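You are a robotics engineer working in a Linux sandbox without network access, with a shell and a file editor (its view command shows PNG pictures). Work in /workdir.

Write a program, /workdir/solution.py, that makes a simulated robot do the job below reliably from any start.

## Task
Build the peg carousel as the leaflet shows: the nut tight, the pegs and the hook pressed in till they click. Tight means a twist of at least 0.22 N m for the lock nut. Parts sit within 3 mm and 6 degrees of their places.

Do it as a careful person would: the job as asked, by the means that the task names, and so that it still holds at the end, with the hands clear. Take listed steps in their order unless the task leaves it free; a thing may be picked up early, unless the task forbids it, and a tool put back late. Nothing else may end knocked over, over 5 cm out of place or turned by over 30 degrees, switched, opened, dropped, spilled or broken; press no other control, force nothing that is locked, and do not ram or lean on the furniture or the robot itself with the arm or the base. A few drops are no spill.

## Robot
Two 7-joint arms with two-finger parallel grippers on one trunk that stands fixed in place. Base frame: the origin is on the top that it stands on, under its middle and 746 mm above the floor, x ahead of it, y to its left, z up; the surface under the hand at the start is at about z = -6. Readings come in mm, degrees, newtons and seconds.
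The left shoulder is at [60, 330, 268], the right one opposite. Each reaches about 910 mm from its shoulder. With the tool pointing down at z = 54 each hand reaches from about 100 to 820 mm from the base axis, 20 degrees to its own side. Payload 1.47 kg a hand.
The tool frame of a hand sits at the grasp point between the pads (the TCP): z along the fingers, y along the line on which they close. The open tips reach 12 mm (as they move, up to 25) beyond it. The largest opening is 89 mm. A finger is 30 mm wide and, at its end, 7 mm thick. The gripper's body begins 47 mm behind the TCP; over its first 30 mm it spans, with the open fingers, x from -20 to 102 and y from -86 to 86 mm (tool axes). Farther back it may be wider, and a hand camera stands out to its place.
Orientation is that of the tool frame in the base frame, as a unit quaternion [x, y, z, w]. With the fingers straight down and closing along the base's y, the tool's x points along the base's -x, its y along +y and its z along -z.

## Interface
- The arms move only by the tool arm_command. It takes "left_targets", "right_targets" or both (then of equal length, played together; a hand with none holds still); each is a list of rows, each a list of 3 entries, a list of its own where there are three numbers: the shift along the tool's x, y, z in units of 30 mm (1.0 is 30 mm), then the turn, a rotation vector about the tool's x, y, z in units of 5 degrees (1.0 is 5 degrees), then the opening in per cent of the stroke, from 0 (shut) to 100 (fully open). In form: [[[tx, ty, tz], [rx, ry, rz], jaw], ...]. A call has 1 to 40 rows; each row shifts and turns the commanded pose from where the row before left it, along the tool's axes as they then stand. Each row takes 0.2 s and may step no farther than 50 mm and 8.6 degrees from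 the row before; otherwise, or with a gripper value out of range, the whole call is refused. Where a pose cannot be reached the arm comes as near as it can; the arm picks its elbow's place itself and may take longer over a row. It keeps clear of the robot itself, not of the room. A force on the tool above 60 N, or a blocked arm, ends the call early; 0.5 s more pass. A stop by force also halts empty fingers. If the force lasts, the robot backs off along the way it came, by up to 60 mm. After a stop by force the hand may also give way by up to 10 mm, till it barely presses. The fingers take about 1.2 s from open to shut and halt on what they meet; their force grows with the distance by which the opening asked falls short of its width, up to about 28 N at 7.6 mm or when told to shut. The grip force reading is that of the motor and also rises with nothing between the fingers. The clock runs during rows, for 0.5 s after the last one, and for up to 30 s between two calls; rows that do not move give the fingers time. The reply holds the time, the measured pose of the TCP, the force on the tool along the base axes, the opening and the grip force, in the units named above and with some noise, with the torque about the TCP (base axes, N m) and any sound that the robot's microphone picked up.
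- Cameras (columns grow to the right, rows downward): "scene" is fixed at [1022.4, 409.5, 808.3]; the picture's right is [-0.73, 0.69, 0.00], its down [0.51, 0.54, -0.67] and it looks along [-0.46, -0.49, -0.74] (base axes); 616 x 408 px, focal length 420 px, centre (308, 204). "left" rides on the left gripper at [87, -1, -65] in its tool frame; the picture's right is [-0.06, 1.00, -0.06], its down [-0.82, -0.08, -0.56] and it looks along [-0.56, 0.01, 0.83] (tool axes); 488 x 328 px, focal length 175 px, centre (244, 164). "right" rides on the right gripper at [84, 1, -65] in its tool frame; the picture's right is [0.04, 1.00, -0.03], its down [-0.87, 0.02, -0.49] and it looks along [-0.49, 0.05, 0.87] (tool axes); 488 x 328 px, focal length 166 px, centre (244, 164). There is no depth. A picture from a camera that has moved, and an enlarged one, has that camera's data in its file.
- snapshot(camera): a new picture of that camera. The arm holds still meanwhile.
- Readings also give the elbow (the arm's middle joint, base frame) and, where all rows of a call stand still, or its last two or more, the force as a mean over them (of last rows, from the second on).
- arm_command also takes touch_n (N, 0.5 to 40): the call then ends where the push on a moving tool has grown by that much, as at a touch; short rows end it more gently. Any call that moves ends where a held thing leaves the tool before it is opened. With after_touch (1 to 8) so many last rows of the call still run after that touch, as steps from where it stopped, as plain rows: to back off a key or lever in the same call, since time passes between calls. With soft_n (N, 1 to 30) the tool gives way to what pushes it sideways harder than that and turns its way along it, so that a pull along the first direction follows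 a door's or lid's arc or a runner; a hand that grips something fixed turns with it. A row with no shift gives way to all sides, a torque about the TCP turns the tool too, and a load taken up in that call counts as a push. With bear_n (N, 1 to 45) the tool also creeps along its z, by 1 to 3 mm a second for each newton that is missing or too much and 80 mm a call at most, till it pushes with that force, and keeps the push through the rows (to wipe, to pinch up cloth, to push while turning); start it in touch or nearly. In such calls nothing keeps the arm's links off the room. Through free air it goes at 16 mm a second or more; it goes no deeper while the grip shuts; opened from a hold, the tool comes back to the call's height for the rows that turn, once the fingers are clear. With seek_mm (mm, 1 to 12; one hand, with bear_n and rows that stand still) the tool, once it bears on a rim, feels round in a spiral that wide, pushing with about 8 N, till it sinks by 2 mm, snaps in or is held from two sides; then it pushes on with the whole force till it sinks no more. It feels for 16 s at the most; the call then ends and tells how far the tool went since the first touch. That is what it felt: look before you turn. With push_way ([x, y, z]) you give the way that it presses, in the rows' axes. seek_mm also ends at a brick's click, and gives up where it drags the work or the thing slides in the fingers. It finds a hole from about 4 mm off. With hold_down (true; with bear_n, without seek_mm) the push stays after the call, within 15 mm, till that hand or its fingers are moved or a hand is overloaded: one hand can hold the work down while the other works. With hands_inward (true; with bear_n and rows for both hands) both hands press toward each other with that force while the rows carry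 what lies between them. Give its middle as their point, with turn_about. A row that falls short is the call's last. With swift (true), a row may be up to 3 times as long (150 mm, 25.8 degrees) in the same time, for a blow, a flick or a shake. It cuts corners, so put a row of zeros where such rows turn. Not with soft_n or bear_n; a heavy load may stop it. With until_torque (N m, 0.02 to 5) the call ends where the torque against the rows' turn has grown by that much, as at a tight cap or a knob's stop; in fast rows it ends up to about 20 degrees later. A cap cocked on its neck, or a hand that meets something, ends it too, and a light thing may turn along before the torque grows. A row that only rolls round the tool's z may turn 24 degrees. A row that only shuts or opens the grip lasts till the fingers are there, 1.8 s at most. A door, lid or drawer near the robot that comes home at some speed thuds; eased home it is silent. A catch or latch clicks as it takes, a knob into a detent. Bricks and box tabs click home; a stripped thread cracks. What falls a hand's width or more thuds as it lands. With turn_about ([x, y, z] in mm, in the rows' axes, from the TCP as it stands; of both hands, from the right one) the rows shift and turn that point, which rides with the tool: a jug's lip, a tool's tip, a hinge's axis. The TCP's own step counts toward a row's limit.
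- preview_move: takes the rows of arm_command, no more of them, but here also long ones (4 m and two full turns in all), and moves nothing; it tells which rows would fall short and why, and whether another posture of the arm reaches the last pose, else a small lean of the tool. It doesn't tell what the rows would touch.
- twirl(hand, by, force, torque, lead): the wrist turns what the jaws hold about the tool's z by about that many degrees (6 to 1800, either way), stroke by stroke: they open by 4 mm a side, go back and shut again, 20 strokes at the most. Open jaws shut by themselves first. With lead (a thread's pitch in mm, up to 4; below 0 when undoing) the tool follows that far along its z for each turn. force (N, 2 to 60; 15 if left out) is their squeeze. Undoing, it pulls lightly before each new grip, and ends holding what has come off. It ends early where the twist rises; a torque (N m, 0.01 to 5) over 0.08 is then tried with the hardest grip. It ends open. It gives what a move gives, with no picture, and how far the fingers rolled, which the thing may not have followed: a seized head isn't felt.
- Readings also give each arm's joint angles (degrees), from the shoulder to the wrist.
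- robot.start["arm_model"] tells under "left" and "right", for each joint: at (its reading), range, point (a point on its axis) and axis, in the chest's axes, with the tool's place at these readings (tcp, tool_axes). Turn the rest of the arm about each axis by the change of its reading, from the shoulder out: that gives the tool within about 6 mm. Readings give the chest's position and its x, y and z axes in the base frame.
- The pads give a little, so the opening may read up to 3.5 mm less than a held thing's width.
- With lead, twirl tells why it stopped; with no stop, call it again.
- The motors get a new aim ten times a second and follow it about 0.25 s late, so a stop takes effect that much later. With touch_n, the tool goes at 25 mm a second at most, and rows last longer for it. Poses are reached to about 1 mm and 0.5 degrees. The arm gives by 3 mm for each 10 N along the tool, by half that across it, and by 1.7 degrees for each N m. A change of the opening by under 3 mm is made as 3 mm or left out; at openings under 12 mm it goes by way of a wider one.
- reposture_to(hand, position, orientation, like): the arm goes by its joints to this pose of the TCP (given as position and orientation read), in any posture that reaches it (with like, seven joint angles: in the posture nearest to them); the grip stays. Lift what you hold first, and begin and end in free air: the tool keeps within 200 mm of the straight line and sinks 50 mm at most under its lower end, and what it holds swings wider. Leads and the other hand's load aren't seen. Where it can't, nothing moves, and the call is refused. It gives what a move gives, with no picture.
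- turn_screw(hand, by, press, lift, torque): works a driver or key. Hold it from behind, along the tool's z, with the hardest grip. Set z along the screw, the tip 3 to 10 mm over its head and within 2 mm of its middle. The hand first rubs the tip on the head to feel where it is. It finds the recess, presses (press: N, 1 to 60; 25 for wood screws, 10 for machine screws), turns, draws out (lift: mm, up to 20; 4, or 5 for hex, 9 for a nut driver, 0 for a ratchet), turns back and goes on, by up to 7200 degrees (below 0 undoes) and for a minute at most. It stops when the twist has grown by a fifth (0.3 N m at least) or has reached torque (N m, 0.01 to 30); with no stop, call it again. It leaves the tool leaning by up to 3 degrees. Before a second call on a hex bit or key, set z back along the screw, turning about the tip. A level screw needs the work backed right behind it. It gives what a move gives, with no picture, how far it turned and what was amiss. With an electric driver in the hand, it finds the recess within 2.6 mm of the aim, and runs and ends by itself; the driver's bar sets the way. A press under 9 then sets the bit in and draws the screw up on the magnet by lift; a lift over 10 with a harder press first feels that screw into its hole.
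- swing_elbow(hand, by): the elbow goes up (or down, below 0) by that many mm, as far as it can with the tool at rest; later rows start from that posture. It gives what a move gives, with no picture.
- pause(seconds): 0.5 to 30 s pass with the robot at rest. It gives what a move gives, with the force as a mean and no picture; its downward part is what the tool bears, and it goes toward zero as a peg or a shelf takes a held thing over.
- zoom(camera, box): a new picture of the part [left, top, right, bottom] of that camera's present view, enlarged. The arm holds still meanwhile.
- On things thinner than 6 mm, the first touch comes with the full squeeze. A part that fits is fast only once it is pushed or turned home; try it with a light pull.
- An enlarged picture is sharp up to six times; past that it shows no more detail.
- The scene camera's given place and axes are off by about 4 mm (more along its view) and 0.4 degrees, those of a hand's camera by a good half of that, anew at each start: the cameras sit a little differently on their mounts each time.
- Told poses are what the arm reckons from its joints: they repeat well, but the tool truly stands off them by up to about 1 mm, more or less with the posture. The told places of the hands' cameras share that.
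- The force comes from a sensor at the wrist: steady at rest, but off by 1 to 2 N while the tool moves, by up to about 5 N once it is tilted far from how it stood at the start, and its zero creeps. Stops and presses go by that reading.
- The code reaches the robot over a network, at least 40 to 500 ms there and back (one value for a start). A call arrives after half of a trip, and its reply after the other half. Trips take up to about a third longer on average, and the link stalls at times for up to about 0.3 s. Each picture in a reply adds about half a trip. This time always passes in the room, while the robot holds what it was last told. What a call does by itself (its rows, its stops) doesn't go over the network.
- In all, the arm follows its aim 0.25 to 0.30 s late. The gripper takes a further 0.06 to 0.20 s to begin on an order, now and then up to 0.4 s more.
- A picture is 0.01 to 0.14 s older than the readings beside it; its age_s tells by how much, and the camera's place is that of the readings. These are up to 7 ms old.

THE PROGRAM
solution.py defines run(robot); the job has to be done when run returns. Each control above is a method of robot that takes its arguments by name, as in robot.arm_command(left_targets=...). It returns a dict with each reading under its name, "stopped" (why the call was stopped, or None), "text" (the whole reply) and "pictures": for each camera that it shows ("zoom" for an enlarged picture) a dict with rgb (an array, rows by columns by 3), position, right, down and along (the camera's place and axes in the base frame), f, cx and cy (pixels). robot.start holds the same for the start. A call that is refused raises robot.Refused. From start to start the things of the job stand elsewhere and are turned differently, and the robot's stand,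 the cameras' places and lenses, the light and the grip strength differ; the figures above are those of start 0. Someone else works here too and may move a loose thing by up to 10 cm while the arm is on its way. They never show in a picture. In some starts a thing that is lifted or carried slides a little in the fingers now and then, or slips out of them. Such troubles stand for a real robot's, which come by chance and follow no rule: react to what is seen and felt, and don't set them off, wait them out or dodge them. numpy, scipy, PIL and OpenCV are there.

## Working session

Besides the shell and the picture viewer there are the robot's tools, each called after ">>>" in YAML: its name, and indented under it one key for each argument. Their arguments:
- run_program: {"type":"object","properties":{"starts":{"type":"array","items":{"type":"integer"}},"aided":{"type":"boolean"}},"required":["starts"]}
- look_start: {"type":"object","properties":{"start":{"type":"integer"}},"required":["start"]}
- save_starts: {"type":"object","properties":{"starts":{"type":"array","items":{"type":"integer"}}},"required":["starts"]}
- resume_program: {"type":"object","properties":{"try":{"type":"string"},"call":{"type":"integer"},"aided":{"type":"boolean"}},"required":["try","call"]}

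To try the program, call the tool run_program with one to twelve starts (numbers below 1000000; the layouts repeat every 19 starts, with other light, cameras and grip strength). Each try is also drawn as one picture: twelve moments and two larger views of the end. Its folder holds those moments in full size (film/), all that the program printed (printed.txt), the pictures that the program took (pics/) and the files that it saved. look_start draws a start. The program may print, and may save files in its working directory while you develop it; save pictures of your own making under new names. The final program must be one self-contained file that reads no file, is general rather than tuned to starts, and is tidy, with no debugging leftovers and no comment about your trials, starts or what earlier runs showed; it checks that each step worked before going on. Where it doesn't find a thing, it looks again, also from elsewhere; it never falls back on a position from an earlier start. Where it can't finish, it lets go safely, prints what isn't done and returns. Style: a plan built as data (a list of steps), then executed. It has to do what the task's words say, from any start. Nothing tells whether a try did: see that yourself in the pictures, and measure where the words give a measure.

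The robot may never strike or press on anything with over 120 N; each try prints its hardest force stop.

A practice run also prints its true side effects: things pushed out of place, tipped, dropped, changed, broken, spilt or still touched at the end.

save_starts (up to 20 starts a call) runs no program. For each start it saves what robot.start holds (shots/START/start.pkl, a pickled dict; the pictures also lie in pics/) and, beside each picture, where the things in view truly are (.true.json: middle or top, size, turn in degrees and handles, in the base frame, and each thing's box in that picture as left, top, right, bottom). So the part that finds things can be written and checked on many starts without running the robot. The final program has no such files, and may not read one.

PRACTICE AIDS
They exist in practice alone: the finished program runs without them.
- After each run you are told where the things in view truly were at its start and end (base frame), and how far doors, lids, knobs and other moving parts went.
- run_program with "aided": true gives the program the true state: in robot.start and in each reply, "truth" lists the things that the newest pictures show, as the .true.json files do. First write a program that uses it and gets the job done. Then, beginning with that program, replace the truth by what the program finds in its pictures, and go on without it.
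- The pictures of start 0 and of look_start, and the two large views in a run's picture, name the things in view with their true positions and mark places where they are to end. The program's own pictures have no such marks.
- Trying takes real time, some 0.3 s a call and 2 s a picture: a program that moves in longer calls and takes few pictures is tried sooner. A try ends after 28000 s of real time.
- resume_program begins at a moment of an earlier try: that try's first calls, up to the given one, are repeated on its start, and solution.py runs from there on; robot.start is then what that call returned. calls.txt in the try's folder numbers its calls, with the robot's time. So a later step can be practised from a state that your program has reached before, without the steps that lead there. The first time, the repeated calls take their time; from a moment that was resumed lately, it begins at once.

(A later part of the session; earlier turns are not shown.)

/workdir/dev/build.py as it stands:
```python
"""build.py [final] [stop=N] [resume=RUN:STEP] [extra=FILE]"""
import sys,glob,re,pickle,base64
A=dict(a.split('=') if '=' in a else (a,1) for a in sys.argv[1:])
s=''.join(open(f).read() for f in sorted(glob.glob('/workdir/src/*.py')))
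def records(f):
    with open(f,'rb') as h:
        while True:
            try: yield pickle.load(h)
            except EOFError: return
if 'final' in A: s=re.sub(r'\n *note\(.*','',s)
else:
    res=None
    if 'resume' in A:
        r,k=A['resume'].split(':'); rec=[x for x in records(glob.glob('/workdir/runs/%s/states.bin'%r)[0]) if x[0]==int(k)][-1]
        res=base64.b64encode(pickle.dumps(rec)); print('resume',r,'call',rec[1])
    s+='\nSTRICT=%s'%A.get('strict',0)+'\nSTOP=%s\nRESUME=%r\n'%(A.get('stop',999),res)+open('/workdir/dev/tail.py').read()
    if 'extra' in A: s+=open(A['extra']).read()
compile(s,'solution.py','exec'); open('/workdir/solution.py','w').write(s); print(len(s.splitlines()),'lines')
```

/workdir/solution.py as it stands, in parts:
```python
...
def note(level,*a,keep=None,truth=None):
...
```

>>> run_program:
  starts: [182,184,210,211,212,213,215,219,221,226]
  aided: true

```text
start 182: the program ran to its end; ended at 2134 s after 1127 calls; force stops 0; side effects: none; picture: runs/045_start182/film.png
truly, at the start (base frame, mm): carousel arm middle [537.0, -374.0, 26.0], turned 57.0 degrees; carousel arm middle [522.0, -518.0, 4.0], turned -10.0 degrees; carousel arm middle [481.0, -362.0, 26.0], turned 76.0 degrees; carousel arm middle [635.0, -208.0, 10.0], turned 42.0 degrees; carousel arm middle [383.0, -421.0, 26.0], turned 77.0 degrees; carousel arm middle [337.0, -354.0, 25.0], turned 59.0 degrees; hanging peg middle [419.0, 94.0, 14.0], turned -144.0 degrees; hanging peg middle [562.0, 134.0, 50.0], turned 172.0 degrees; hanging peg middle [496.0, 51.0, 50.0], turned 161.0 degrees; hanging peg middle [507.0, 97.0, 50.0], turned -123.0 degrees; hanging peg middle [451.0, 61.0, 50.0], turned 165.0 degrees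; hanging peg middle [692.0, 105.0, 19.0], turned -13.0 degrees; hanging peg middle [473.0, 154.0, 50.0], turned 28.0 degrees; hanging peg middle [607.0, 124.0, 50.0], turned -125.0 degrees; hanging peg middle [518.0, 144.0, 50.0], turned 100.0 degrees; hanging peg middle [541.0, 40.0, 50.0], turned 11.0 degrees
truly, at the end (base frame, mm): carousel arm middle [440.0, -179.0, 68.0], turned -162.0 degrees; carousel arm middle [456.0, -108.0, 68.0], turned 138.0 degrees; carousel arm middle [563.0, -207.0, 68.0], turned -43.0 degrees; carousel arm middle [525.0, -87.0, 68.0], turned 77.0 degrees; carousel arm middle [493.0, -228.0, 68.0], turned -103.0 degrees; carousel arm middle [579.0, -136.0, 68.0], turned 17.0 degrees; hanging peg middle [561.0, -205.0, 58.0], turned -95.0 degrees; hanging peg middle [525.0, -89.0, 58.0], turned 129.0 degrees; hanging peg middle [443.0, -178.0, 58.0], turned 175.0 degrees; hanging peg middle [458.0, -110.0, 58.0], turned -123.0 degrees; hanging peg middle [576.0, -137.0, 58.0], turned 91.0 degrees; hanging peg middle [494.0, -226.0, 58.0], turned 76.0 degrees; hanging peg middle [535.0, -44.0, 58.0], turned 28.0 degrees; hanging peg middle [620.0, -123.0, 58.0], turned -124.0 degrees; hanging peg middle [424.0, -79.0, 58.0], turned 56.0 degrees; hanging peg middle [595.0, -236.0, 58.0], turned -4.0 degrees
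end 3641 s 1127 calls

start 184: the program ran to its end; ended at 1698 s after 1039 calls; force stops 0; side effects: none; picture: runs/045_start184/film.png
truly, at the start (base frame, mm): carousel arm middle [686.0, -195.0, 5.0], turned 120.0 degrees; carousel arm middle [576.0, -151.0, 20.0], turned 101.0 degrees; carousel arm middle [524.0, -141.0, 20.0], turned 106.0 degrees; carousel arm middle [622.0, -6.0, 4.0], turned 125.0 degrees; carousel arm middle [491.0, -244.0, 17.0], turned 89.0 degrees; carousel arm middle [411.0, -183.0, 20.0], turned 101.0 degrees; hanging peg middle [481.0, 396.0, 14.0], turned 34.0 degrees; hanging peg middle [463.0, 281.0, 45.0], turned -20.0 degrees; hanging peg middle [310.0, 350.0, 45.0], turned 161.0 degrees; hanging peg middle [539.0, 291.0, 14.0], turned -155.0 degrees; hanging peg middle [445.0, 376.0, 45.0], turned 114.0 degrees; hanging peg middle [409.0, 320.0, 45.0], turned -46.0 degrees; hanging peg middle [328.0, 255.0, 45.0], turned 168.0 degrees; hanging peg middle [373.0, 264.0, 45.0], turned 163.0 degrees; hanging peg middle [493.0, 310.0, 14.0], turned -179.0 degrees; hanging peg middle [400.0, 367.0, 45.0], turned 102.0 degrees
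truly, at the end (base frame, mm): carousel arm middle [454.0, 150.0, 62.0], turned 101.0 degrees; carousel arm middle [524.0, 127.0, 62.0], turned 41.0 degrees; carousel arm middle [414.0, 31.0, 62.0], turned -139.0 degrees; carousel arm middle [538.0, 56.0, 62.0], turned -19.0 degrees; carousel arm middle [483.0, 8.0, 62.0], turned -79.0 degrees; carousel arm middle [400.0, 102.0, 62.0], turned 162.0 degrees; hanging peg middle [535.0, 57.0, 53.0], turned 166.0 degrees; hanging peg middle [416.0, 33.0, 53.0], turned -80.0 degrees; hanging peg middle [455.0, 147.0, 53.0], turned 134.0 degrees; hanging peg middle [482.0, 10.0, 53.0], turned -168.0 degrees; hanging peg middle [402.0, 101.0, 53.0], turned 41.0 degrees; hanging peg middle [522.0, 125.0, 53.0], turned -46.0 degrees; hanging peg middle [381.0, 3.0, 53.0], turned 139.0 degrees; hanging peg middle [579.0, 42.0, 53.0], turned 148.0 degrees; hanging peg middle [491.0, -35.0, 53.0], turned -178.0 degrees; hanging peg middle [359.0, 116.0, 53.0], turned 103.0 degrees
end 3090 s 1039 calls

start 210: the program ran to its end; ended at 1814 s after 1133 calls; force stops 0; side effects: none; picture: runs/045_start210/film.png
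truly, at the start (base frame, mm): carousel arm middle [586.0, -306.0, 19.0], turned 86.0 degrees; carousel arm middle [686.0, -114.0, 1.0], turned 109.0 degrees; carousel arm middle [544.0, -245.0, 17.0], turned 81.0 degrees; carousel arm middle [503.0, -238.0, 17.0], turned 81.0 degrees; carousel arm middle [555.0, -136.0, 7.0], turned 16.0 degrees; carousel arm middle [420.0, -225.0, 17.0], turned 81.0 degrees; hanging peg middle [628.0, 193.0, 41.0], turned 174.0 degrees; hanging peg middle [553.0, 303.0, 41.0], turned 66.0 degrees; hanging peg middle [492.0, 216.0, 41.0], turned -50.0 degrees; hanging peg middle [671.0, 217.0, 10.0], turned 2.0 degrees; hanging peg middle [755.0, 280.0, 5.0], turned 47.0 degrees; hanging peg middle [498.0, 168.0, 10.0], turned 177.0 degrees; hanging peg middle [466.0, 315.0, 5.0], turned -176.0 degrees; hanging peg middle [538.0, 208.0, 41.0], turned 22.0 degrees; hanging peg middle [695.0, 273.0, 10.0], turned 83.0 degrees; hanging peg middle [598.0, 296.0, 41.0], turned -159.0 degrees
truly, at the end (base frame, mm): carousel arm middle [620.0, -45.0, 59.0], turned -40.0 degrees; carousel arm middle [551.0, -70.0, 59.0], turned -100.0 degrees; carousel arm middle [632.0, 27.0, 59.0], turned 20.0 degrees; carousel arm middle [508.0, 48.0, 59.0], turned 141.0 degrees; carousel arm middle [496.0, -23.0, 59.0], turned -160.0 degrees; carousel arm middle [576.0, 73.0, 59.0], turned 81.0 degrees; hanging peg middle [498.0, -22.0, 50.0], turned 172.0 degrees; hanging peg middle [510.0, 46.0, 50.0], turned 36.0 degrees; hanging peg middle [630.0, 26.0, 50.0], turned -66.0 degrees; hanging peg middle [576.0, 71.0, 50.0], turned -178.0 degrees; hanging peg middle [552.0, -67.0, 50.0], turned 14.0 degrees; hanging peg middle [618.0, -43.0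, 50.0], turned 56.0 degrees; hanging peg middle [544.0, -112.0, 50.0], turned -136.0 degrees; hanging peg middle [673.0, 42.0, 50.0], turned 20.0 degrees; hanging peg middle [653.0, -72.0, 50.0], turned 124.0 degrees; hanging peg middle [583.0, 116.0, 49.0], turned 170.0 degrees
end 3378 s 1133 calls

start 211: the program ran to its end; ended at 1822 s after 960 calls; force stops 0; side effects: none; picture: runs/045_start211/film.png
truly, at the start (base frame, mm): carousel arm middle [563.0, -134.0, 25.0], turned -98.0 degrees; carousel arm middle [516.0, -100.0, 25.0], turned 77.0 degrees; carousel arm middle [475.0, -91.0, 25.0], turned 77.0 degrees; carousel arm middle [457.0, 9.0, 16.0], turned -20.0 degrees; carousel arm middle [393.0, -72.0, 25.0], turned 77.0 degrees; carousel arm middle [352.0, -63.0, 25.0], turned 77.0 degrees; hanging peg middle [552.0, 398.0, 50.0], turned 172.0 degrees; hanging peg middle [518.0, 455.0, 50.0], turned -153.0 degrees; hanging peg middle [452.0, 372.0, 50.0], turned 109.0 degrees; hanging peg middle [542.0, 351.0, 50.0], turned -13.0 degrees; hanging peg middle [608.0, 435.0, 50.0], turned 1.0 degrees; hanging peg middle [644.0, 337.0, 19.0], turned -134.0 degrees; hanging peg middle [449.0, 492.0, 18.0], turned 77.0 degrees; hanging peg middle [587.0, 341.0, 50.0], turned -106.0 degrees; hanging peg middle [635.0, 406.0, 19.0], turned -151.0 degrees; hanging peg middle [594.0, 308.0, 19.0], turned 163.0 degrees
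truly, at the end (base frame, mm): carousel arm middle [564.0, 104.0, 67.0], turned -43.0 degrees; carousel arm middle [456.0, 202.0, 67.0], turned 138.0 degrees; carousel arm middle [441.0, 131.0, 67.0], turned -162.0 degrees; carousel arm middle [495.0, 82.0, 67.0], turned -102.0 degrees; carousel arm middle [580.0, 175.0, 67.0], turned 18.0 degrees; carousel arm middle [526.0, 224.0, 67.0], turned 78.0 degrees; hanging peg middle [577.0, 174.0, 58.0], turned 158.0 degrees; hanging peg middle [525.0, 222.0, 58.0], turned 165.0 degrees; hanging peg middle [444.0, 132.0, 58.0], turned 111.0 degrees; hanging peg middle [562.0, 106.0, 58.0], turned -27.0 degrees; hanging peg middle [458.0, 201.0, 58.0], turned -58.0 degrees; hanging peg middle [495.0, 85.0, 58.0], turned -1.0 degrees; hanging peg middle [486.0, 40.0, 58.0], turned 155.0 degrees; hanging peg middle [400.0, 118.0, 58.0], turned -104.0 degrees; hanging peg middle [535.0, 267.0, 58.0], turned 14.0 degrees; hanging peg middle [596.0, 75.0, 58.0], turned 40.0 degrees
end 3221 s 960 calls

start 212: the program ran to its end; ended at 1893 s after 1008 calls; force stops 0; side effects: none; picture: runs/045_start212/film.png
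truly, at the start (base frame, mm): carousel arm middle [637.0, -277.0, 20.0], turned 98.0 degrees; carousel arm middle [563.0, -226.0, 19.0], turned -98.0 degrees; carousel arm middle [459.0, -207.0, 10.0], turned 175.0 degrees; carousel arm middle [512.0, -294.0, 20.0], turned 98.0 degrees; carousel arm middle [470.0, -299.0, 20.0], turned 98.0 degrees; carousel arm middle [453.0, -393.0, 5.0], turned -166.0 degrees; hanging peg middle [506.0, 156.0, 44.0], turned -70.0 degrees; hanging peg middle [625.0, 176.0, 1.0], turned 31.0 degrees; hanging peg middle [369.0, 137.0, 44.0], turned -157.0 degrees; hanging peg middle [460.0, 150.0, 44.0], turned 146.0 degrees; hanging peg middle [522.0, 261.0, 13.0], turned -89.0 degrees; hanging peg middle [554.0, 170.0, 13.0], turned -132.0 degrees; hanging peg middle [527.0, 210.0, 13.0], turned 178.0 degrees; hanging peg middle [362.0, 185.0, 44.0], turned 167.0 degrees; hanging peg middle [455.0, 101.0, 13.0], turned -2.0 degrees; hanging peg middle [447.0, 245.0, 44.0], turned -32.0 degrees
truly, at the end (base frame, mm): carousel arm middle [492.0, 25.0, 62.0], turned 97.0 degrees; carousel arm middle [567.0, -75.0, 62.0], turned -23.0 degrees; carousel arm middle [442.0, -90.0, 62.0], turned -143.0 degrees; carousel arm middle [559.0, -3.0, 62.0], turned 37.0 degrees; carousel arm middle [434.0, -19.0, 62.0], turned 157.0 degrees; carousel arm middle [510.0, -119.0, 62.0], turned -82.0 degrees; hanging peg middle [436.0, -20.0, 53.0], turned -71.0 degrees; hanging peg middle [565.0, -74.0, 52.0], turned 172.0 degrees; hanging peg middle [492.0, 23.0, 52.0], turned 173.0 degrees; hanging peg middle [556.0, -4.0, 52.0], turned 176.0 degrees; hanging peg middle [444.0, -89.0, 52.0], turned -116.0 degrees; hanging peg middle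 [509.0, -116.0, 52.0], turned -161.0 degrees; hanging peg middle [487.0, 68.0, 52.0], turned 15.0 degrees; hanging peg middle [593.0, 23.0, 52.0], turned 92.0 degrees; hanging peg middle [516.0, -162.0, 52.0], turned 29.0 degrees; hanging peg middle [394.0, -2.0, 52.0], turned -79.0 degrees
end 3318 s 1008 calls

start 213: the program ran to its end; ended at 1591 s after 998 calls; force stops 0; side effects: none; picture: runs/045_start213/film.png
truly, at the start (base frame, mm): carousel arm middle [645.0, -308.0, 17.0], turned -99.0 degrees; carousel arm middle [583.0, -292.0, 18.0], turned 96.0 degrees; carousel arm middle [541.0, -297.0, 18.0], turned 96.0 degrees; carousel arm middle [623.0, -115.0, 8.0], turned 100.0 degrees; carousel arm middle [459.0, -205.0, 8.0], turned -174.0 degrees; carousel arm middle [416.0, -311.0, 18.0], turned 96.0 degrees; hanging peg middle [406.0, 185.0, 42.0], turned -147.0 degrees; hanging peg middle [590.0, 192.0, 11.0], turned -98.0 degrees; hanging peg middle [412.0, 138.0, 42.0], turned 155.0 degrees; hanging peg middle [503.0, 148.0, 42.0], turned 47.0 degrees; hanging peg middle [538.0, 194.0, 11.0], turned -154.0 degrees; hanging peg middle [498.0, 196.0, 42.0], turned 71.0 degrees; hanging peg middle [576.0, 152.0, 11.0], turned -81.0 degrees; hanging peg middle [401.0, 91.0, 11.0], turned -169.0 degrees; hanging peg middle [361.0, 180.0, 42.0], turned -110.0 degrees; hanging peg middle [447.0, 238.0, 42.0], turned -34.0 degrees
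truly, at the end (base frame, mm): carousel arm middle [435.0, -98.0, 60.0], turned -144.0 degrees; carousel arm middle [427.0, -26.0, 60.0], turned 157.0 degrees; carousel arm middle [552.0, -12.0, 60.0], turned 36.0 degrees; carousel arm middle [560.0, -85.0, 60.0], turned -24.0 degrees; carousel arm middle [501.0, -127.0, 60.0], turned -84.0 degrees; carousel arm middle [486.0, 17.0, 60.0], turned 96.0 degrees; hanging peg middle [486.0, 14.0, 50.0], turned -131.0 degrees; hanging peg middle [557.0, -84.0, 50.0], turned -79.0 degrees; hanging peg middle [550.0, -13.0, 50.0], turned 126.0 degrees; hanging peg middle [437.0, -96.0, 50.0], turned 18.0 degrees; hanging peg middle [501.0, -124.0, 50.0], turned 10.0 degrees; hanging peg middle [429.0, -27.0, 50.0], turned 70.0 degrees; hanging peg middle [506.0, -170.0, 50.0], turned -50.0 degrees; hanging peg middle [599.0, -102.0, 50.0], turned 145.0 degrees; hanging peg middle [387.0, -9.0, 50.0], turned -96.0 degrees; hanging peg middle [481.0, 60.0, 50.0], turned -34.0 degrees
end 2811 s 998 calls

start 215: the program ran to its end; ended at 2057 s after 1145 calls; force stops 0; side effects: none; picture: runs/045_start215/film.png
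truly, at the start (base frame, mm): carousel arm middle [552.0, -433.0, 18.0], turned 68.0 degrees; carousel arm middle [505.0, -371.0, 20.0], turned 75.0 degrees; carousel arm middle [508.0, -249.0, 10.0], turned 163.0 degrees; carousel arm middle [303.0, -436.0, 5.0], turned 5.0 degrees; carousel arm middle [415.0, -418.0, 19.0], turned 3.0 degrees; carousel arm middle [399.0, -205.0, 10.0], turned 98.0 degrees; hanging peg middle [469.0, 150.0, 44.0], turned 68.0 degrees; hanging peg middle [591.0, 68.0, 44.0], turned -111.0 degrees; hanging peg middle [526.0, 184.0, 44.0], turned 24.0 degrees; hanging peg middle [482.0, 196.0, 44.0], turned 74.0 degrees; hanging peg middle [615.0, 161.0, 44.0], turned 134.0 degrees; hanging peg middle [659.0, 69.0, 13.0], turned -124.0 degrees; hanging peg middle [546.0, 80.0, 44.0], turned 139.0 degrees; hanging peg middle [502.0, 92.0, 44.0], turned -155.0 degrees; hanging peg middle [569.0, 30.0, 13.0], turned 165.0 degrees; hanging peg middle [600.0, 117.0, 13.0], turned 112.0 degrees
truly, at the end (base frame, mm): carousel arm middle [456.0, -66.0, 62.0], turned 136.0 degrees; carousel arm middle [578.0, -98.0, 62.0], turned 15.0 degrees; carousel arm middle [560.0, -168.0, 62.0], turned -45.0 degrees; carousel arm middle [527.0, -47.0, 62.0], turned 75.0 degrees; carousel arm middle [438.0, -136.0, 62.0], turned -165.0 degrees; carousel arm middle [489.0, -188.0, 62.0], turned -104.0 degrees; hanging peg middle [440.0, -135.0, 52.0], turned 53.0 degrees; hanging peg middle [558.0, -166.0, 52.0], turned -66.0 degrees; hanging peg middle [458.0, -68.0, 52.0], turned -21.0 degrees; hanging peg middle [526.0, -49.0, 52.0], turned 46.0 degrees; hanging peg middle [575.0, -99.0, 52.0], turned 91.0 degrees; hanging peg middle [490.0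, -185.0, 52.0], turned -22.0 degrees; hanging peg middle [396.0, -147.0, 52.0], turned 138.0 degrees; hanging peg middle [620.0, -87.0, 52.0], turned 130.0 degrees; hanging peg middle [591.0, -198.0, 52.0], turned -83.0 degrees; hanging peg middle [478.0, -229.0, 52.0], turned -134.0 degrees
end 3600 s 1145 calls

start 219: the program ran to its end; ended at 1542 s after 924 calls; force stops 0; side effects: none; picture: runs/045_start219/film.png
truly, at the start (base frame, mm): carousel arm middle [568.0, -237.0, 24.0], turned 79.0 degrees; carousel arm middle [527.0, -229.0, 24.0], turned 79.0 degrees; carousel arm middle [485.0, -221.0, 24.0], turned 79.0 degrees; carousel arm middle [444.0, -213.0, 24.0], turned 79.0 degrees; carousel arm middle [403.0, -206.0, 24.0], turned 79.0 degrees; carousel arm middle [362.0, -198.0, 24.0], turned 79.0 degrees; hanging peg middle [582.0, 215.0, 49.0], turned -7.0 degrees; hanging peg middle [510.0, 326.0, 49.0], turned 39.0 degrees; hanging peg middle [546.0, 270.0, 49.0], turned -164.0 degrees; hanging peg middle [537.0, 223.0, 49.0], turned 180.0 degrees; hanging peg middle [464.0, 335.0, 49.0], turned 70.0 degrees; hanging peg middle [634.0, 298.0, 17.0], turned -99.0 degrees; hanging peg middle [600.0, 309.0, 49.0], turned -30.0 degrees; hanging peg middle [438.0, 202.0, 17.0], turned 139.0 degrees; hanging peg middle [651.0, 222.0, 17.0], turned 13.0 degrees; hanging peg middle [492.0, 232.0, 49.0], turned -78.0 degrees
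truly, at the end (base frame, mm): carousel arm middle [458.0, 74.0, 66.0], turned 138.0 degrees; carousel arm middle [443.0, 3.0, 66.0], turned -162.0 degrees; carousel arm middle [497.0, -46.0, 66.0], turned -102.0 degrees; carousel arm middle [566.0, -24.0, 66.0], turned -42.0 degrees; carousel arm middle [581.0, 47.0, 66.0], turned 18.0 degrees; carousel arm middle [528.0, 96.0, 66.0], turned 78.0 degrees; hanging peg middle [564.0, -22.0, 57.0], turned -8.0 degrees; hanging peg middle [579.0, 46.0, 57.0], turned 37.0 degrees; hanging peg middle [446.0, 4.0, 57.0], turned 135.0 degrees; hanging peg middle [498.0, -44.0, 57.0], turned 163.0 degrees; hanging peg middle [460.0, 72.0, 57.0], turned 69.0 degrees; hanging peg middle [527.0, 93.0, 57.0], turned -130.0 degrees; hanging peg middle [537.0, 138.0, 57.0], turned -61.0 degrees; hanging peg middle [598.0, -53.0, 57.0], turned 87.0 degrees; hanging peg middle [489.0, -89.0, 57.0], turned -76.0 degrees; hanging peg middle [402.0, -11.0, 57.0], turned -125.0 degrees
end 2817 s 924 calls

start 221: the program ran to its end; ended at 1631 s after 928 calls; force stops 0; side effects: none; picture: runs/045_start221/film.png
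truly, at the start (base frame, mm): carousel arm middle [566.0, -296.0, 22.0], turned 81.0 degrees; carousel arm middle [525.0, -290.0, 22.0], turned 81.0 degrees; carousel arm middle [593.0, -192.0, 9.0], turned -14.0 degrees; carousel arm middle [442.0, -277.0, 22.0], turned 81.0 degrees; carousel arm middle [401.0, -270.0, 22.0], turned 81.0 degrees; carousel arm middle [359.0, -263.0, 22.0], turned 81.0 degrees; hanging peg middle [483.0, 217.0, 47.0], turned 18.0 degrees; hanging peg middle [536.0, 258.0, 47.0], turned -85.0 degrees; hanging peg middle [623.0, 252.0, 16.0], turned -179.0 degrees; hanging peg middle [613.0, 210.0, 16.0], turned -15.0 degrees; hanging peg middle [647.0, 159.0, 16.0], turned -91.0 degrees; hanging peg middle [566.0, 156.0, 47.0], turned -97.0 degrees; hanging peg middle [404.0, 271.0, 10.0], turned -178.0 degrees; hanging peg middle [344.0, 157.0, 3.0], turned 162.0 degrees; hanging peg middle [438.0, 225.0, 47.0], turned 137.0 degrees; hanging peg middle [574.0, 203.0, 47.0], turned -4.0 degrees
truly, at the end (base frame, mm): carousel arm middle [445.0, 9.0, 64.0], turned 142.0 degrees; carousel arm middle [434.0, -63.0, 64.0], turned -159.0 degrees; carousel arm middle [491.0, -109.0, 64.0], turned -98.0 degrees; carousel arm middle [559.0, -82.0, 64.0], turned -39.0 degrees; carousel arm middle [570.0, -10.0, 64.0], turned 21.0 degrees; carousel arm middle [513.0, 35.0, 64.0], turned 82.0 degrees; hanging peg middle [437.0, -62.0, 55.0], turned 20.0 degrees; hanging peg middle [567.0, -11.0, 55.0], turned -144.0 degrees; hanging peg middle [447.0, 7.0, 55.0], turned -124.0 degrees; hanging peg middle [512.0, 33.0, 55.0], turned 178.0 degrees; hanging peg middle [492.0, -106.0, 55.0], turned 175.0 degrees; hanging peg middle [556.0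, -80.0, 55.0], turned -86.0 degrees; hanging peg middle [485.0, -151.0, 55.0], turned -115.0 degrees; hanging peg middle [592.0, -109.0, 55.0], turned -44.0 degrees; hanging peg middle [411.0, 35.0, 55.0], turned 137.0 degrees; hanging peg middle [610.0, 5.0, 55.0], turned -12.0 degrees
end 2794 s 928 calls

start 226: the program ran to its end; ended at 3951 s after 2800 calls; force stops 0; side effects: peg carousel red peg6 on the floor; picture: runs/045_start226/film.png
truly, at the start (base frame, mm): carousel arm middle [610.0, -273.0, 21.0], turned 88.0 degrees; carousel arm middle [568.0, -271.0, 21.0], turned 88.0 degrees; carousel arm middle [494.0, -203.0, 16.0], turned 98.0 degrees; carousel arm middle [634.0, -163.0, 6.0], turned 29.0 degrees; carousel arm middle [439.0, -257.0, 20.0], turned 138.0 degrees; carousel arm middle [391.0, -320.0, 21.0], turned 77.0 degrees; hanging peg middle [466.0, 180.0, 45.0], turned 58.0 degrees; hanging peg middle [565.0, 222.0, 14.0], turned -73.0 degrees; hanging peg middle [516.0, 274.0, 45.0], turned 19.0 degrees; hanging peg middle [514.0, 226.0, 45.0], turned -4.0 degrees; hanging peg middle [424.0, 277.0, 45.0], turned 10.0 degrees; hanging peg middle [600.0, 175.0, 14.0], turned -120.0 degrees; hanging peg middle [562.0, 272.0, 45.0], turned -133.0 degrees; hanging peg middle [420.0, 181.0, 45.0], turned -84.0 degrees; hanging peg middle [396.0, 147.0, 14.0], turned -75.0 degrees; hanging peg middle [422.0, 229.0, 45.0], turned -1.0 degrees
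truly, at the end (base frame, mm): carousel arm middle [520.0, 50.0, 63.0], turned 87.0 degrees; carousel arm middle [455.0, 16.0, 63.0], turned 148.0 degrees; carousel arm middle [578.0, -62.0, 63.0], turned -32.0 degrees; carousel arm middle [581.0, 11.0, 63.0], turned 28.0 degrees; carousel arm middle [513.0, -95.0, 63.0], turned -93.0 degrees; carousel arm middle [452.0, -56.0, 63.0], turned -153.0 degrees; hanging peg middle [576.0, -60.0, 54.0], turned 88.0 degrees; hanging peg middle [520.0, 47.0, 54.0], turned 10.0 degrees; hanging peg middle [579.0, 10.0, 54.0], turned 4.0 degrees; hanging peg middle [455.0, -55.0, 54.0], turned -6.0 degrees; hanging peg middle [458.0, 15.0, 54.0], turned -51.0 degrees; hanging peg middle [513.0, -93.0, 54.0], turned 7.0 degrees; hanging peg middle [419.0, 39.0, 54.0], turned -166.0 degrees; hanging peg middle [414.0, -76.0, 54.0], turned -86.0 degrees; hanging peg middle [511.0, -139.0, 54.0], turned -129.0 degrees; hanging peg middle [620.0, 31.0, 54.0], turned 42.0 degrees
FAILED 30
FAILED 36
end 6025 s 2800 calls
```

```bash
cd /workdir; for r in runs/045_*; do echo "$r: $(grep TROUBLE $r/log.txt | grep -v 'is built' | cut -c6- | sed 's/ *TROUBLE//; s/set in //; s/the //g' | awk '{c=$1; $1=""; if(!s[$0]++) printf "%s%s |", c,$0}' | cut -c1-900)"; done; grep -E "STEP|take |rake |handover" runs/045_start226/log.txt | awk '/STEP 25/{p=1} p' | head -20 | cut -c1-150
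```

```text
runs/045_start182: 75 arm 1: arm has to be taken anew |235 last arm: arm has to be taken anew |298 free what lies under rack: yellow peg had to be raked out first |325 vantage |511 yellow peg 2: yellow peg has to be taken anew |710 red peg 1: red peg has to be taken anew |
runs/045_start184: 599 red peg 1: red peg cannot be seated as it is held |620 red peg 1: red peg is no longer where it was seen |
runs/045_start210: 136 arm 3: arm has to be taken anew |395 yellow peg 2: yellow peg has to be taken anew |521 yellow peg 6: left arm was stopped: stopped in row 1 (left hand): held thing left tool; commanded pose is now measured one |544 yellow peg 6: red peg is no longer where it was seen |
runs/045_start211: 513 red peg 1: red peg has to be taken anew |690 red peg 6: a hook lay in way of red peg |704 red peg 6: red peg has to be taken anew |
runs/045_start212: 707 red peg 6: a hook lay in way of red peg |
runs/045_start213: 322 yellow peg 1: yellow peg has to be taken anew |599 red peg 2: red peg has to be taken anew |
runs/045_start215: 226 last arm: arm had to be raked out first |290 free what lies under rack: a yellow peg lay in way of red peg |336 free what lies under rack: red peg had to be raked out first |674 red peg 1: red peg has to be taken anew |743 red peg 2: red peg has slid too far to be passed on |
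runs/045_start219: 432 yellow peg 6: yellow peg has to be taken anew |519 red peg 1: red peg has to be taken anew |
runs/045_start221: 426 yellow peg 5: a hook lay in way of yellow peg |575 red peg 1: red peg has to be taken anew |
runs/045_start226: 240 free what lies under rack: arm slipped out of fingers |319 free what lies under rack: yellow peg had to be raked out first |551 yellow peg 1: yellow peg has to be taken anew |703 yellow peg 6: hook slipped out of fingers |772 yellow peg 6: a hook lay in way of yellow peg |878 red peg 1: red peg slipped out of fingers |1064 red peg 5: red peg slipped out of fingers |1105 red peg 5: red peg had to be raked out first |1211 red peg 5: red peg has to be taken anew |1325 red peg 6: no red peg is to be seen |2665 press in red peg 6: (Kind(name='red peg', colour='red', count=6, shape=<<run_path>.Shape object at 0x7f5457ac7af0>, bulk=<<run_path>.Shape object at 0x7f5457ac7930>, anchor=(0, 0, -12), stances=[array([[ 0.23824656, -0.0420093 , 0.97029573, 0. ], |
2291  862   ==== STEP 25 set in red peg 1 t 1321.80
2307  868   take red peg [212.3 -143.4 -57.3] left cost 1.53 w 8 24 tilt 4.19 2 1 truth [-105.5 88.3 35.4]
2327  876   handover [-160.0 0.00 20.0] [-0.04 -0.61 -0.79] [-0.04 0.61 -0.79] 0.88
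2498  953   take red peg [164.8 125.6 -51.7] left cost 2.18 w 8 24 tilt 4.87 2 3 truth [-0.76 -0.17 -1.21]
2518  960   handover [-160.0 0.00 70.0] [0.73 -0.23 -0.64] [-0.35 0.68 -0.64] 0.88
2586  991   ==== STEP 26 set in red peg 2 t 1518.50
2588  991   take red peg [200.2 11.4 -21.0] left cost 1.97 w 20 36 tilt 0.00 2 1 truth [-92.3 3.16 -0.92]
2633 1011   ==== STEP 27 set in red peg 3 t 1552.50
2635 1011   take red peg [200.1 103.5 -21.0] left cost 2.18 w 20 36 tilt 0.00 2 1 truth [-0.34 -0.53 -0.92]
2687 1035   ==== STEP 28 set in red peg 4 t 1587.30
2688 1035   take red peg [248.1 103.5 -21.0] left cost 1.93 w 20 36 tilt 0.00 2 1 truth [-0.25 -0.45 -0.92]
2730 1057   ==== STEP 29 set in red peg 5 t 1620.00
2731 1057   take red peg [296.2 -34.5 -21.0] left cost 1.92 w 20 36 tilt 0.00 2 1 truth [-0.09 0.08 -0.93]
2788 1080   rake red peg left False True [110.9 35.6 67.5 110.9 35.6 -12.5 128.4 66.0 -12.5]
2863 1109   rake red peg left False True [114.9 39.0 66.5 114.9 39.0 -13.5 114.9 74.0 -13.5]
2939 1139   rake red peg left False True [114.7 42.0 66.7 114.7 42.0 -13.3 114.7 77.0 -13.3]
3019 1171   rake red peg left False True [122.0 45.0 67.2 122.0 45.0 -12.8 122.0 80.0 -12.8]
3087 1201   take red peg [104.4 59.6 -53.0] left cost 4.07 w 20 28 tilt 13.72 2 1 truth [-0.31 -0.13 0.11]
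3140 1223   take red peg [130.0 -79.3 -51.3] left cost 0.97 w 8 16 tilt 5.32 2 1 truth [-0.14 -0.07 -1.56]
3159 1229   handover [-160.0 0.00 70.0] [0.43 -0.21 -0.88] [-0.11 0.95 -0.28] 0.88
```

```bash
cd /workdir && awk '$2>=868 && $2<=880 || $2>=1057 && $2<=1065 || $2>=232 && $2<=240 || $2>=696 && $2<=703' runs/045_start226/log.txt | grep -vE "refit|hub |^ *[0-9]+ +[0-9]+ *$" | sed 's/arm_co //' | cut -c1-215; cat dev/expo.py; grep -c "slipped out\|left the tool" runs/*/log.txt runs/*/printed.txt | grep -v ":0" | tr '\n' ' ' | sed 's/runs\///g; s/\/log.txt//g; s/\/printed.txt//g'
```

```text
 475  232       repost l 0  [592.0 245.3 155.1] F [-1.50 -0.10 -0.80] Tz 0.07 w 88.80 J [1, 39, 1, 72, 15, 94, 29]  
 486  233   rake yellow peg left True False [174.6 -86.9 4.91 174.6 -86.9 -19.1 147.1 -134.5 -19.1]
 486  233   take arm [73.7 2.07 -3.52] left cost 1.54 w 25 41 tilt 0.00 2 1 truth [-0.54 -0.36 -0.39]
 496  234       repost l 0  [516.5 94.0 161.6] F [-0.30 -0.10 0.50] Tz 0.01 w 88.80 J [27, 12, 0, 113, 0, 54, 116]  
 498  235       l 1  [516.8 94.1 161.4] F [-0.20 0.10 0.30] Tz 0.02 w 41.60 J [27, 12, 0, 113, 0, 54, 116]  
 501  237       l 2 {'touch_n': 5} [516.3 94.4 90.8] F [-0.20 0.00 0.50] Tz 0.01 w 41.60 J [27, 18, 0, 117, 0, 44, 117]  
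 502  238       l 1 {'touch_n': 5} [516.5 94.3 90.8] F [-0.30 -0.10 0.60] Tz 0.01 w 41.60 J [27, 18, 0, 117, 0, 44, 117]  
 506  239       l 1  [516.5 94.2 90.8] F [-0.10 -0.10 0.60] Tz 0.01 w 24.80 J [27, 18, 0, 117, 0, 44, 116]  
 513  240       l 2 {'touch_n': 14} [517.6 94.5 153.9] F [-0.20 -0.20 0.60] Tz 0.01 w 0.00 J [27, 13, 0, 113, 0, 53, 116] stopped in row 2 (left hand): the held thing left the tool; the commanded pose is now the mea
 513  240   TROUBLE free what lies under the rack: the arm slipped out of the fingers
1909  696       l 1  [652.5 227.4 141.9] F [0.30 -0.20 0.70] Tz 0.00 w 22.90 J [10, 29, 0, 91, 0, 59, -5]  
1913  698       l 2 {'touch_n': 5} [651.6 227.7 72.2] F [0.10 -0.10 0.70] Tz 0.00 w 22.90 J [9, 34, 0, 94, 0, 50, -5]  
1913  699       l 1 {'touch_n': 5} [652.9 227.9 72.5] F [0.00 -0.40 0.90] Tz 0.00 w 22.90 J [9, 35, 0, 94, 0, 50, -5]  
1914  700       l 1 {'touch_n': 5} [651.9 227.6 71.0] F [0.40 -0.30 0.60] Tz 0.01 w 22.90 J [9, 35, 0, 94, 0, 50, -5]  
1915  701       l 1 {'touch_n': 5} [652.9 227.8 72.1] F [0.20 -0.30 0.70] Tz 0.01 w 22.90 J [10, 35, 0, 94, 0, 50, -5]  
1917  702       l 1  [652.8 227.8 72.0] F [0.40 -0.30 0.80] Tz 0.00 w 6.10 J [10, 35, 0, 94, 0, 50, -5]  
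1925  703       l 2 {'touch_n': 14} [652.5 228.3 132.2] F [0.20 -0.20 0.90] Tz 0.00 w 0.00 J [9, 30, 0, 91, 0, 57, -5] stopped in row 2 (left hand): the held thing left the tool; the commanded pose is now the measur
1925  703   TROUBLE set in yellow peg 6: the hook slipped out of the fingers
2307  868   take red peg [212.3 -143.4 -57.3] left cost 1.53 w 8 24 tilt 4.19 2 1 truth [-105.5 88.3 35.4]
2311  869       repost l 0  [691.8 202.3 93.4] F [0.10 -0.40 0.50] Tz 0.02 w 88.80 J [9, 44, 1, 74, 2, 64, -133]  
2313  870       l 1  [691.7 202.5 93.2] F [-0.30 -0.30 0.40] Tz 0.02 w 23.90 J [9, 44, 1, 74, 2, 64, -133]  
2317  872       l 2 {'touch_n': 5} [688.4 200.5 24.0] F [-0.20 -0.20 0.30] Tz 0.02 w 23.90 J [9, 49, 2, 77, 2, 55, -132]  
2318  873       l 1 {'touch_n': 5} [687.9 199.2 23.5] F [0.00 -0.40 0.70] Tz 0.01 w 23.90 J [9, 49, 1, 76, 1, 56, -132]  
2319  874       l 1 {'touch_n': 5} [688.6 200.1 23.4] F [-0.30 -0.20 0.50] Tz 0.01 w 23.90 J [9, 49, 2, 77, 2, 55, -132]  
2321  875       l 1  [688.7 200.6 23.1] F [-0.20 -0.10 0.80] Tz 0.03 w 11.50 J [9, 49, 1, 77, 2, 55, -132]  
2327  876       l 2 {'touch_n': 14} [686.9 199.4 93.6] F [-0.40 -0.30 0.20] Tz 0.01 w 11.50 J [8, 43, 2, 76, 1, 63, -132]  
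2327  876   handover [-160.0 0.00 20.0] [-0.04 -0.61 -0.79] [-0.04 0.61 -0.79] 0.88
2331  877       l 2  [686.8 199.9 155.4] F [-0.40 0.40 -0.10] Tz 0.04 w 11.50 J [8, 40, 3, 71, 1, 71, -131]  
2333  878       repost l 0  [642.3 21.9 152.6] F [-3.70 -6.90 -0.90] Tz -0.02 w 0.00 J [21, 47, 2, 60, 14, 77, -108] stopped (left hand): the held thing left the tool; the commanded pose is now the measured one {'he
2333  878   TROUBLE set in red peg 1: the red peg slipped out of the fingers
2339  879       repost l 0  [580.8 269.6 331.5] F [-1.20 0.90 -0.20] Tz 0.16 w 0.00 J [-7, 16, -1, 84, 35, 94, 66]  {'heard': 'thud'}
2730 1057   ==== STEP 29 set in red peg 5 t 1620.00
2731 1057   take red peg [296.2 -34.5 -21.0] left cost 1.92 w 20 36 tilt 0.00 2 1 truth [-0.09 0.08 -0.93]
2734 1058       repost l 0  [562.3 271.0 165.6] F [0.30 -0.40 0.80] Tz 0.02 w 28.30 J [9, 10, -2, 114, 0, 54, 64]  
2735 1059       l 1  [562.1 271.9 165.4] F [0.40 -0.30 0.70] Tz 0.02 w 36.30 J [9, 10, -3, 114, 0, 54, 63]  
2739 1061       l 2 {'touch_n': 5} [561.4 271.2 94.9] F [0.50 -0.20 0.60] Tz 0.03 w 36.30 J [9, 16, -2, 119, 1, 44, 63]  
2741 1062       l 1  [561.5 271.2 94.8] F [0.30 -0.50 0.60] Tz 0.02 w 19.10 J [9, 16, -2, 119, 1, 44, 63]  
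2746 1063       l 2 {'touch_n': 14} [561.5 271.5 164.9] F [0.50 -0.40 0.30] Tz 0.02 w 19.10 J [9, 10, -2, 115, 0, 54, 63]  
2749 1064       repost l 0  [421.5 43.2 192.5] F [0.30 -0.90 0.60] Tz 0.01 w 0.00 J [26, 0, 12, 122, 0, 57, 82] stopped (left hand): the held thing left the tool; the commanded pose is now the measured one {'heard':
2749 1064   TROUBLE set in red peg 5: the red peg slipped out of the fingers
2752 1065       repost l 0  [581.0 269.5 331.3] F [-1.00 0.60 0.20] Tz 0.13 w 0.00 J [-9, 16, 0, 84, 35, 93, 66]  
"""path length of loads over the bowl, by phase (mock)"""
import cross,lib
from cross import *
from collections import Counter
L=Counter(); O=Counter(); E=Counter(); N=Counter(); phase=['other']
for name in ('put_down','hand_over','insert','take'):
    def wrapf(f,name=name):
        def g(*a,**k):
            phase.append(name); N[name]+=1
            try: return f(*a,**k)
            finally: phase.pop()
        return g
    setattr(Cell,name,wrapf(getattr(Cell,name)))
_set=Mock.set
def set_(s,h,T,Q=None):
    if h.load:
        tools=line(h.pose,T,10) if Q is None else h.chain.forward(np.linspace(h.joints,Q,30))[0]
        p=(inv(s.c.scene.board)@tools@np.r_[h.load.middle,1])[:,:3]; d=norm(np.diff(p,axis=0),axis=1)
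        L[phase[-1]]+=d.sum(); O[phase[-1]]+=d[norm(p[1:,:2],axis=1)<92].sum()*(h.load.kind in(RED,YELLOW,HOOK)); E[phase[-1]]+=d[p[1:,1]<-160].sum()
    _set(s,h,T,Q)
Mock.set=set_
Cell.press=lambda *a: None
PLAN[:]=[Step(p.name,Cell.press) if p.name.startswith('press') else p for p in PLAN]
for seed in eval(sys.argv[1]):
    run,c=build(seed); Mock(c); out=[]; t0=time.time()
    lib.print=lambda t: out.append(t.replace('set in ','').replace('the ','').replace(' peg',''))
    for step in PLAN[3:38]:
        if step.arguments[:1]==(HOOK,) and not any(p.kind is HOOK for p in c.scene.loose): break
        if not attempt(c,step): out.append('FAIL'); break
    print(seed,'%.0fs'%(time.time()-t0),sum('anew' in o for o in out),' | '.join(o for o in dict.fromkeys(out) if 'anew' not in o),flush=True)
for k in L: print(k,N[k],'path',int(L[k]),'over bowl',int(O[k]),'past edge',int(E[k]))
017_start10:2 017_start15:2 017_start2:2 019_start1:3 019_start17:4 019_start6:2 020_start42:3 020_start44:4 025_start58:2 025_start74:2 027_start83:2 029_start106:2 029_start117:2 031_start129:5 031_start136:4 036_start20:3 036_start30:2 045_start210:2 045_start226:8 028_start100:1 028_start103:1 028_start106:2 033_start150:2 033_start151:1 033_start153:2 033_start155:1 037_start161:1 037_start162:1 037_start163:1 037_start164:2 039_start159:1 040_start172:3 040_start173:1 042_start181:1 042_start186:1 
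```

```bash
cd /workdir && for s in 189 195 197 198 199 201 203 204 205 206; do ls -d runs/*_start$s shots/$s 2>/dev/null; done; diff -r src tmp/src_045 && python dev/build.py final && python tmp/lint.py && cp solution.py tmp/final_046.py && awk 'length>130' solution.py | wc -l && grep -c "note(" solution.py; diff tmp/final_042.py solution.py | grep '^>' | cut -c1-135
```

```text
2318 lines
0
0
> def by_its_tenon(T, photos):
>     """An arm's pose, turned over if its tenon shows on the other face: the outline as a whole hardly tells which."""
>     poses, votes = (T, T @ shift(z=8) @ turn(x=180)), np.zeros(2)
>     tenon = lattice((-3, 0, 3), (-3, 0, 3), (-13, -10, -7))
>     for photo in photos:
>         image = photo.paint(np.sign(photo.score(ARM.colour) - 0.3), ARM.top.at(T), 0, 1)
>         votes += [photo.at(image, apply(either, tenon)).sum() for either in poses]
>     return poses[int(votes[0] < min(-5, votes[1] - 20))]
> 
> 
> SWIVELS = (0, 0.5, -0.5, 0.9)   # how far the elbow may be swung aside (radians), best first
> 
> 
>     def postures(self, tools, obstacles, swivels=SWIVELS):
>         for swivel in swivels:
>         if kind is ARM and not part.racked:
>             T = by_its_tenon(T, photos)
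>         """Follows the carousel, which may turn in its cup, and its arms; returns the spokes of those that are gone."""
>         arms, gone, before, self.hub = self.arms, [], self.hub, self.spot_carousel(photos)
>         for spoke, arm in arms.items():
>             if T is None:
>                 gone.append(spoke)
>             else:
>                 arm.T = T
>         return gone
>     def route(self, hand, goal, swivels):
>             Q, free = hand.postures(ends, obstacles, swivels)
>         exits, waiting = self.exits(part, obstacles), []
>             while waiting and waiting[0].cost <= costs[k]:
>                 yield waiting.pop(0)
>                 waiting.append(Reach(costs[k] + 3 * found[0], hand, load, *found[1:]))
>                 waiting.sort(key=lambda reach: reach.cost)
>         yield from waiting
>         """For a grip that has them: the risk of lifting a seated arm, the opening, the way in and the way out."""
>         arms = union(NOTHING, *(arm.bulk for arm in self.scene.arms.values() if arm is not part))
> 
>         def risk(moves):
>             path = trace([pose(), *moves])
>             return nearness(arms.clearance(path, part.skin).min(), 9) + nearness(room(arms, path @ tool, width).min(), 4)
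> 
>                 if way_in is not None:
>                     way_out = first_free(sorted(exits, key=lambda shifts: risk(map(pose, shifts))), obstacles, width)
>                     if way_out is not None:
>                         return risk(way_out[1:] @ inv(tool)), opening, way_in[::-1], way_out[1:]
>         if not (self.swing(hand, goal) or self.swing(hand, post) and self.swing(hand, goal)
>                 or any(self.swing(hand, goal, [swivel]) for swivel in SWIVELS)):
>     def swing(self, hand, goal, swivels=SWIVELS):
>             route = self.planner.route(hand, goal, swivels)
>         taken, load.T = load.T, load.T if T is None else inv(tool) @ T
>         if T is None or load.T[:, 2] @ taken[:, 2] < 0:
>         gone = scene.inspect([photo.behind(load.bulk.at(hand.pose)) for photo in photos])
>         if gone and kind is NUT:
>             del scene.built[ARM, gone[0]]
>             raise Trouble("an arm has left its socket")
>     def set_nut(self):
>         """Sets the nut on; before that, any arm that has left its socket goes in again."""
>         for spoke in range(ARM.count):
>             self.place(ARM, spoke)
>         self.place(NUT)
> 
>     Step("set the lock nut on", Cell.set_nut),
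```

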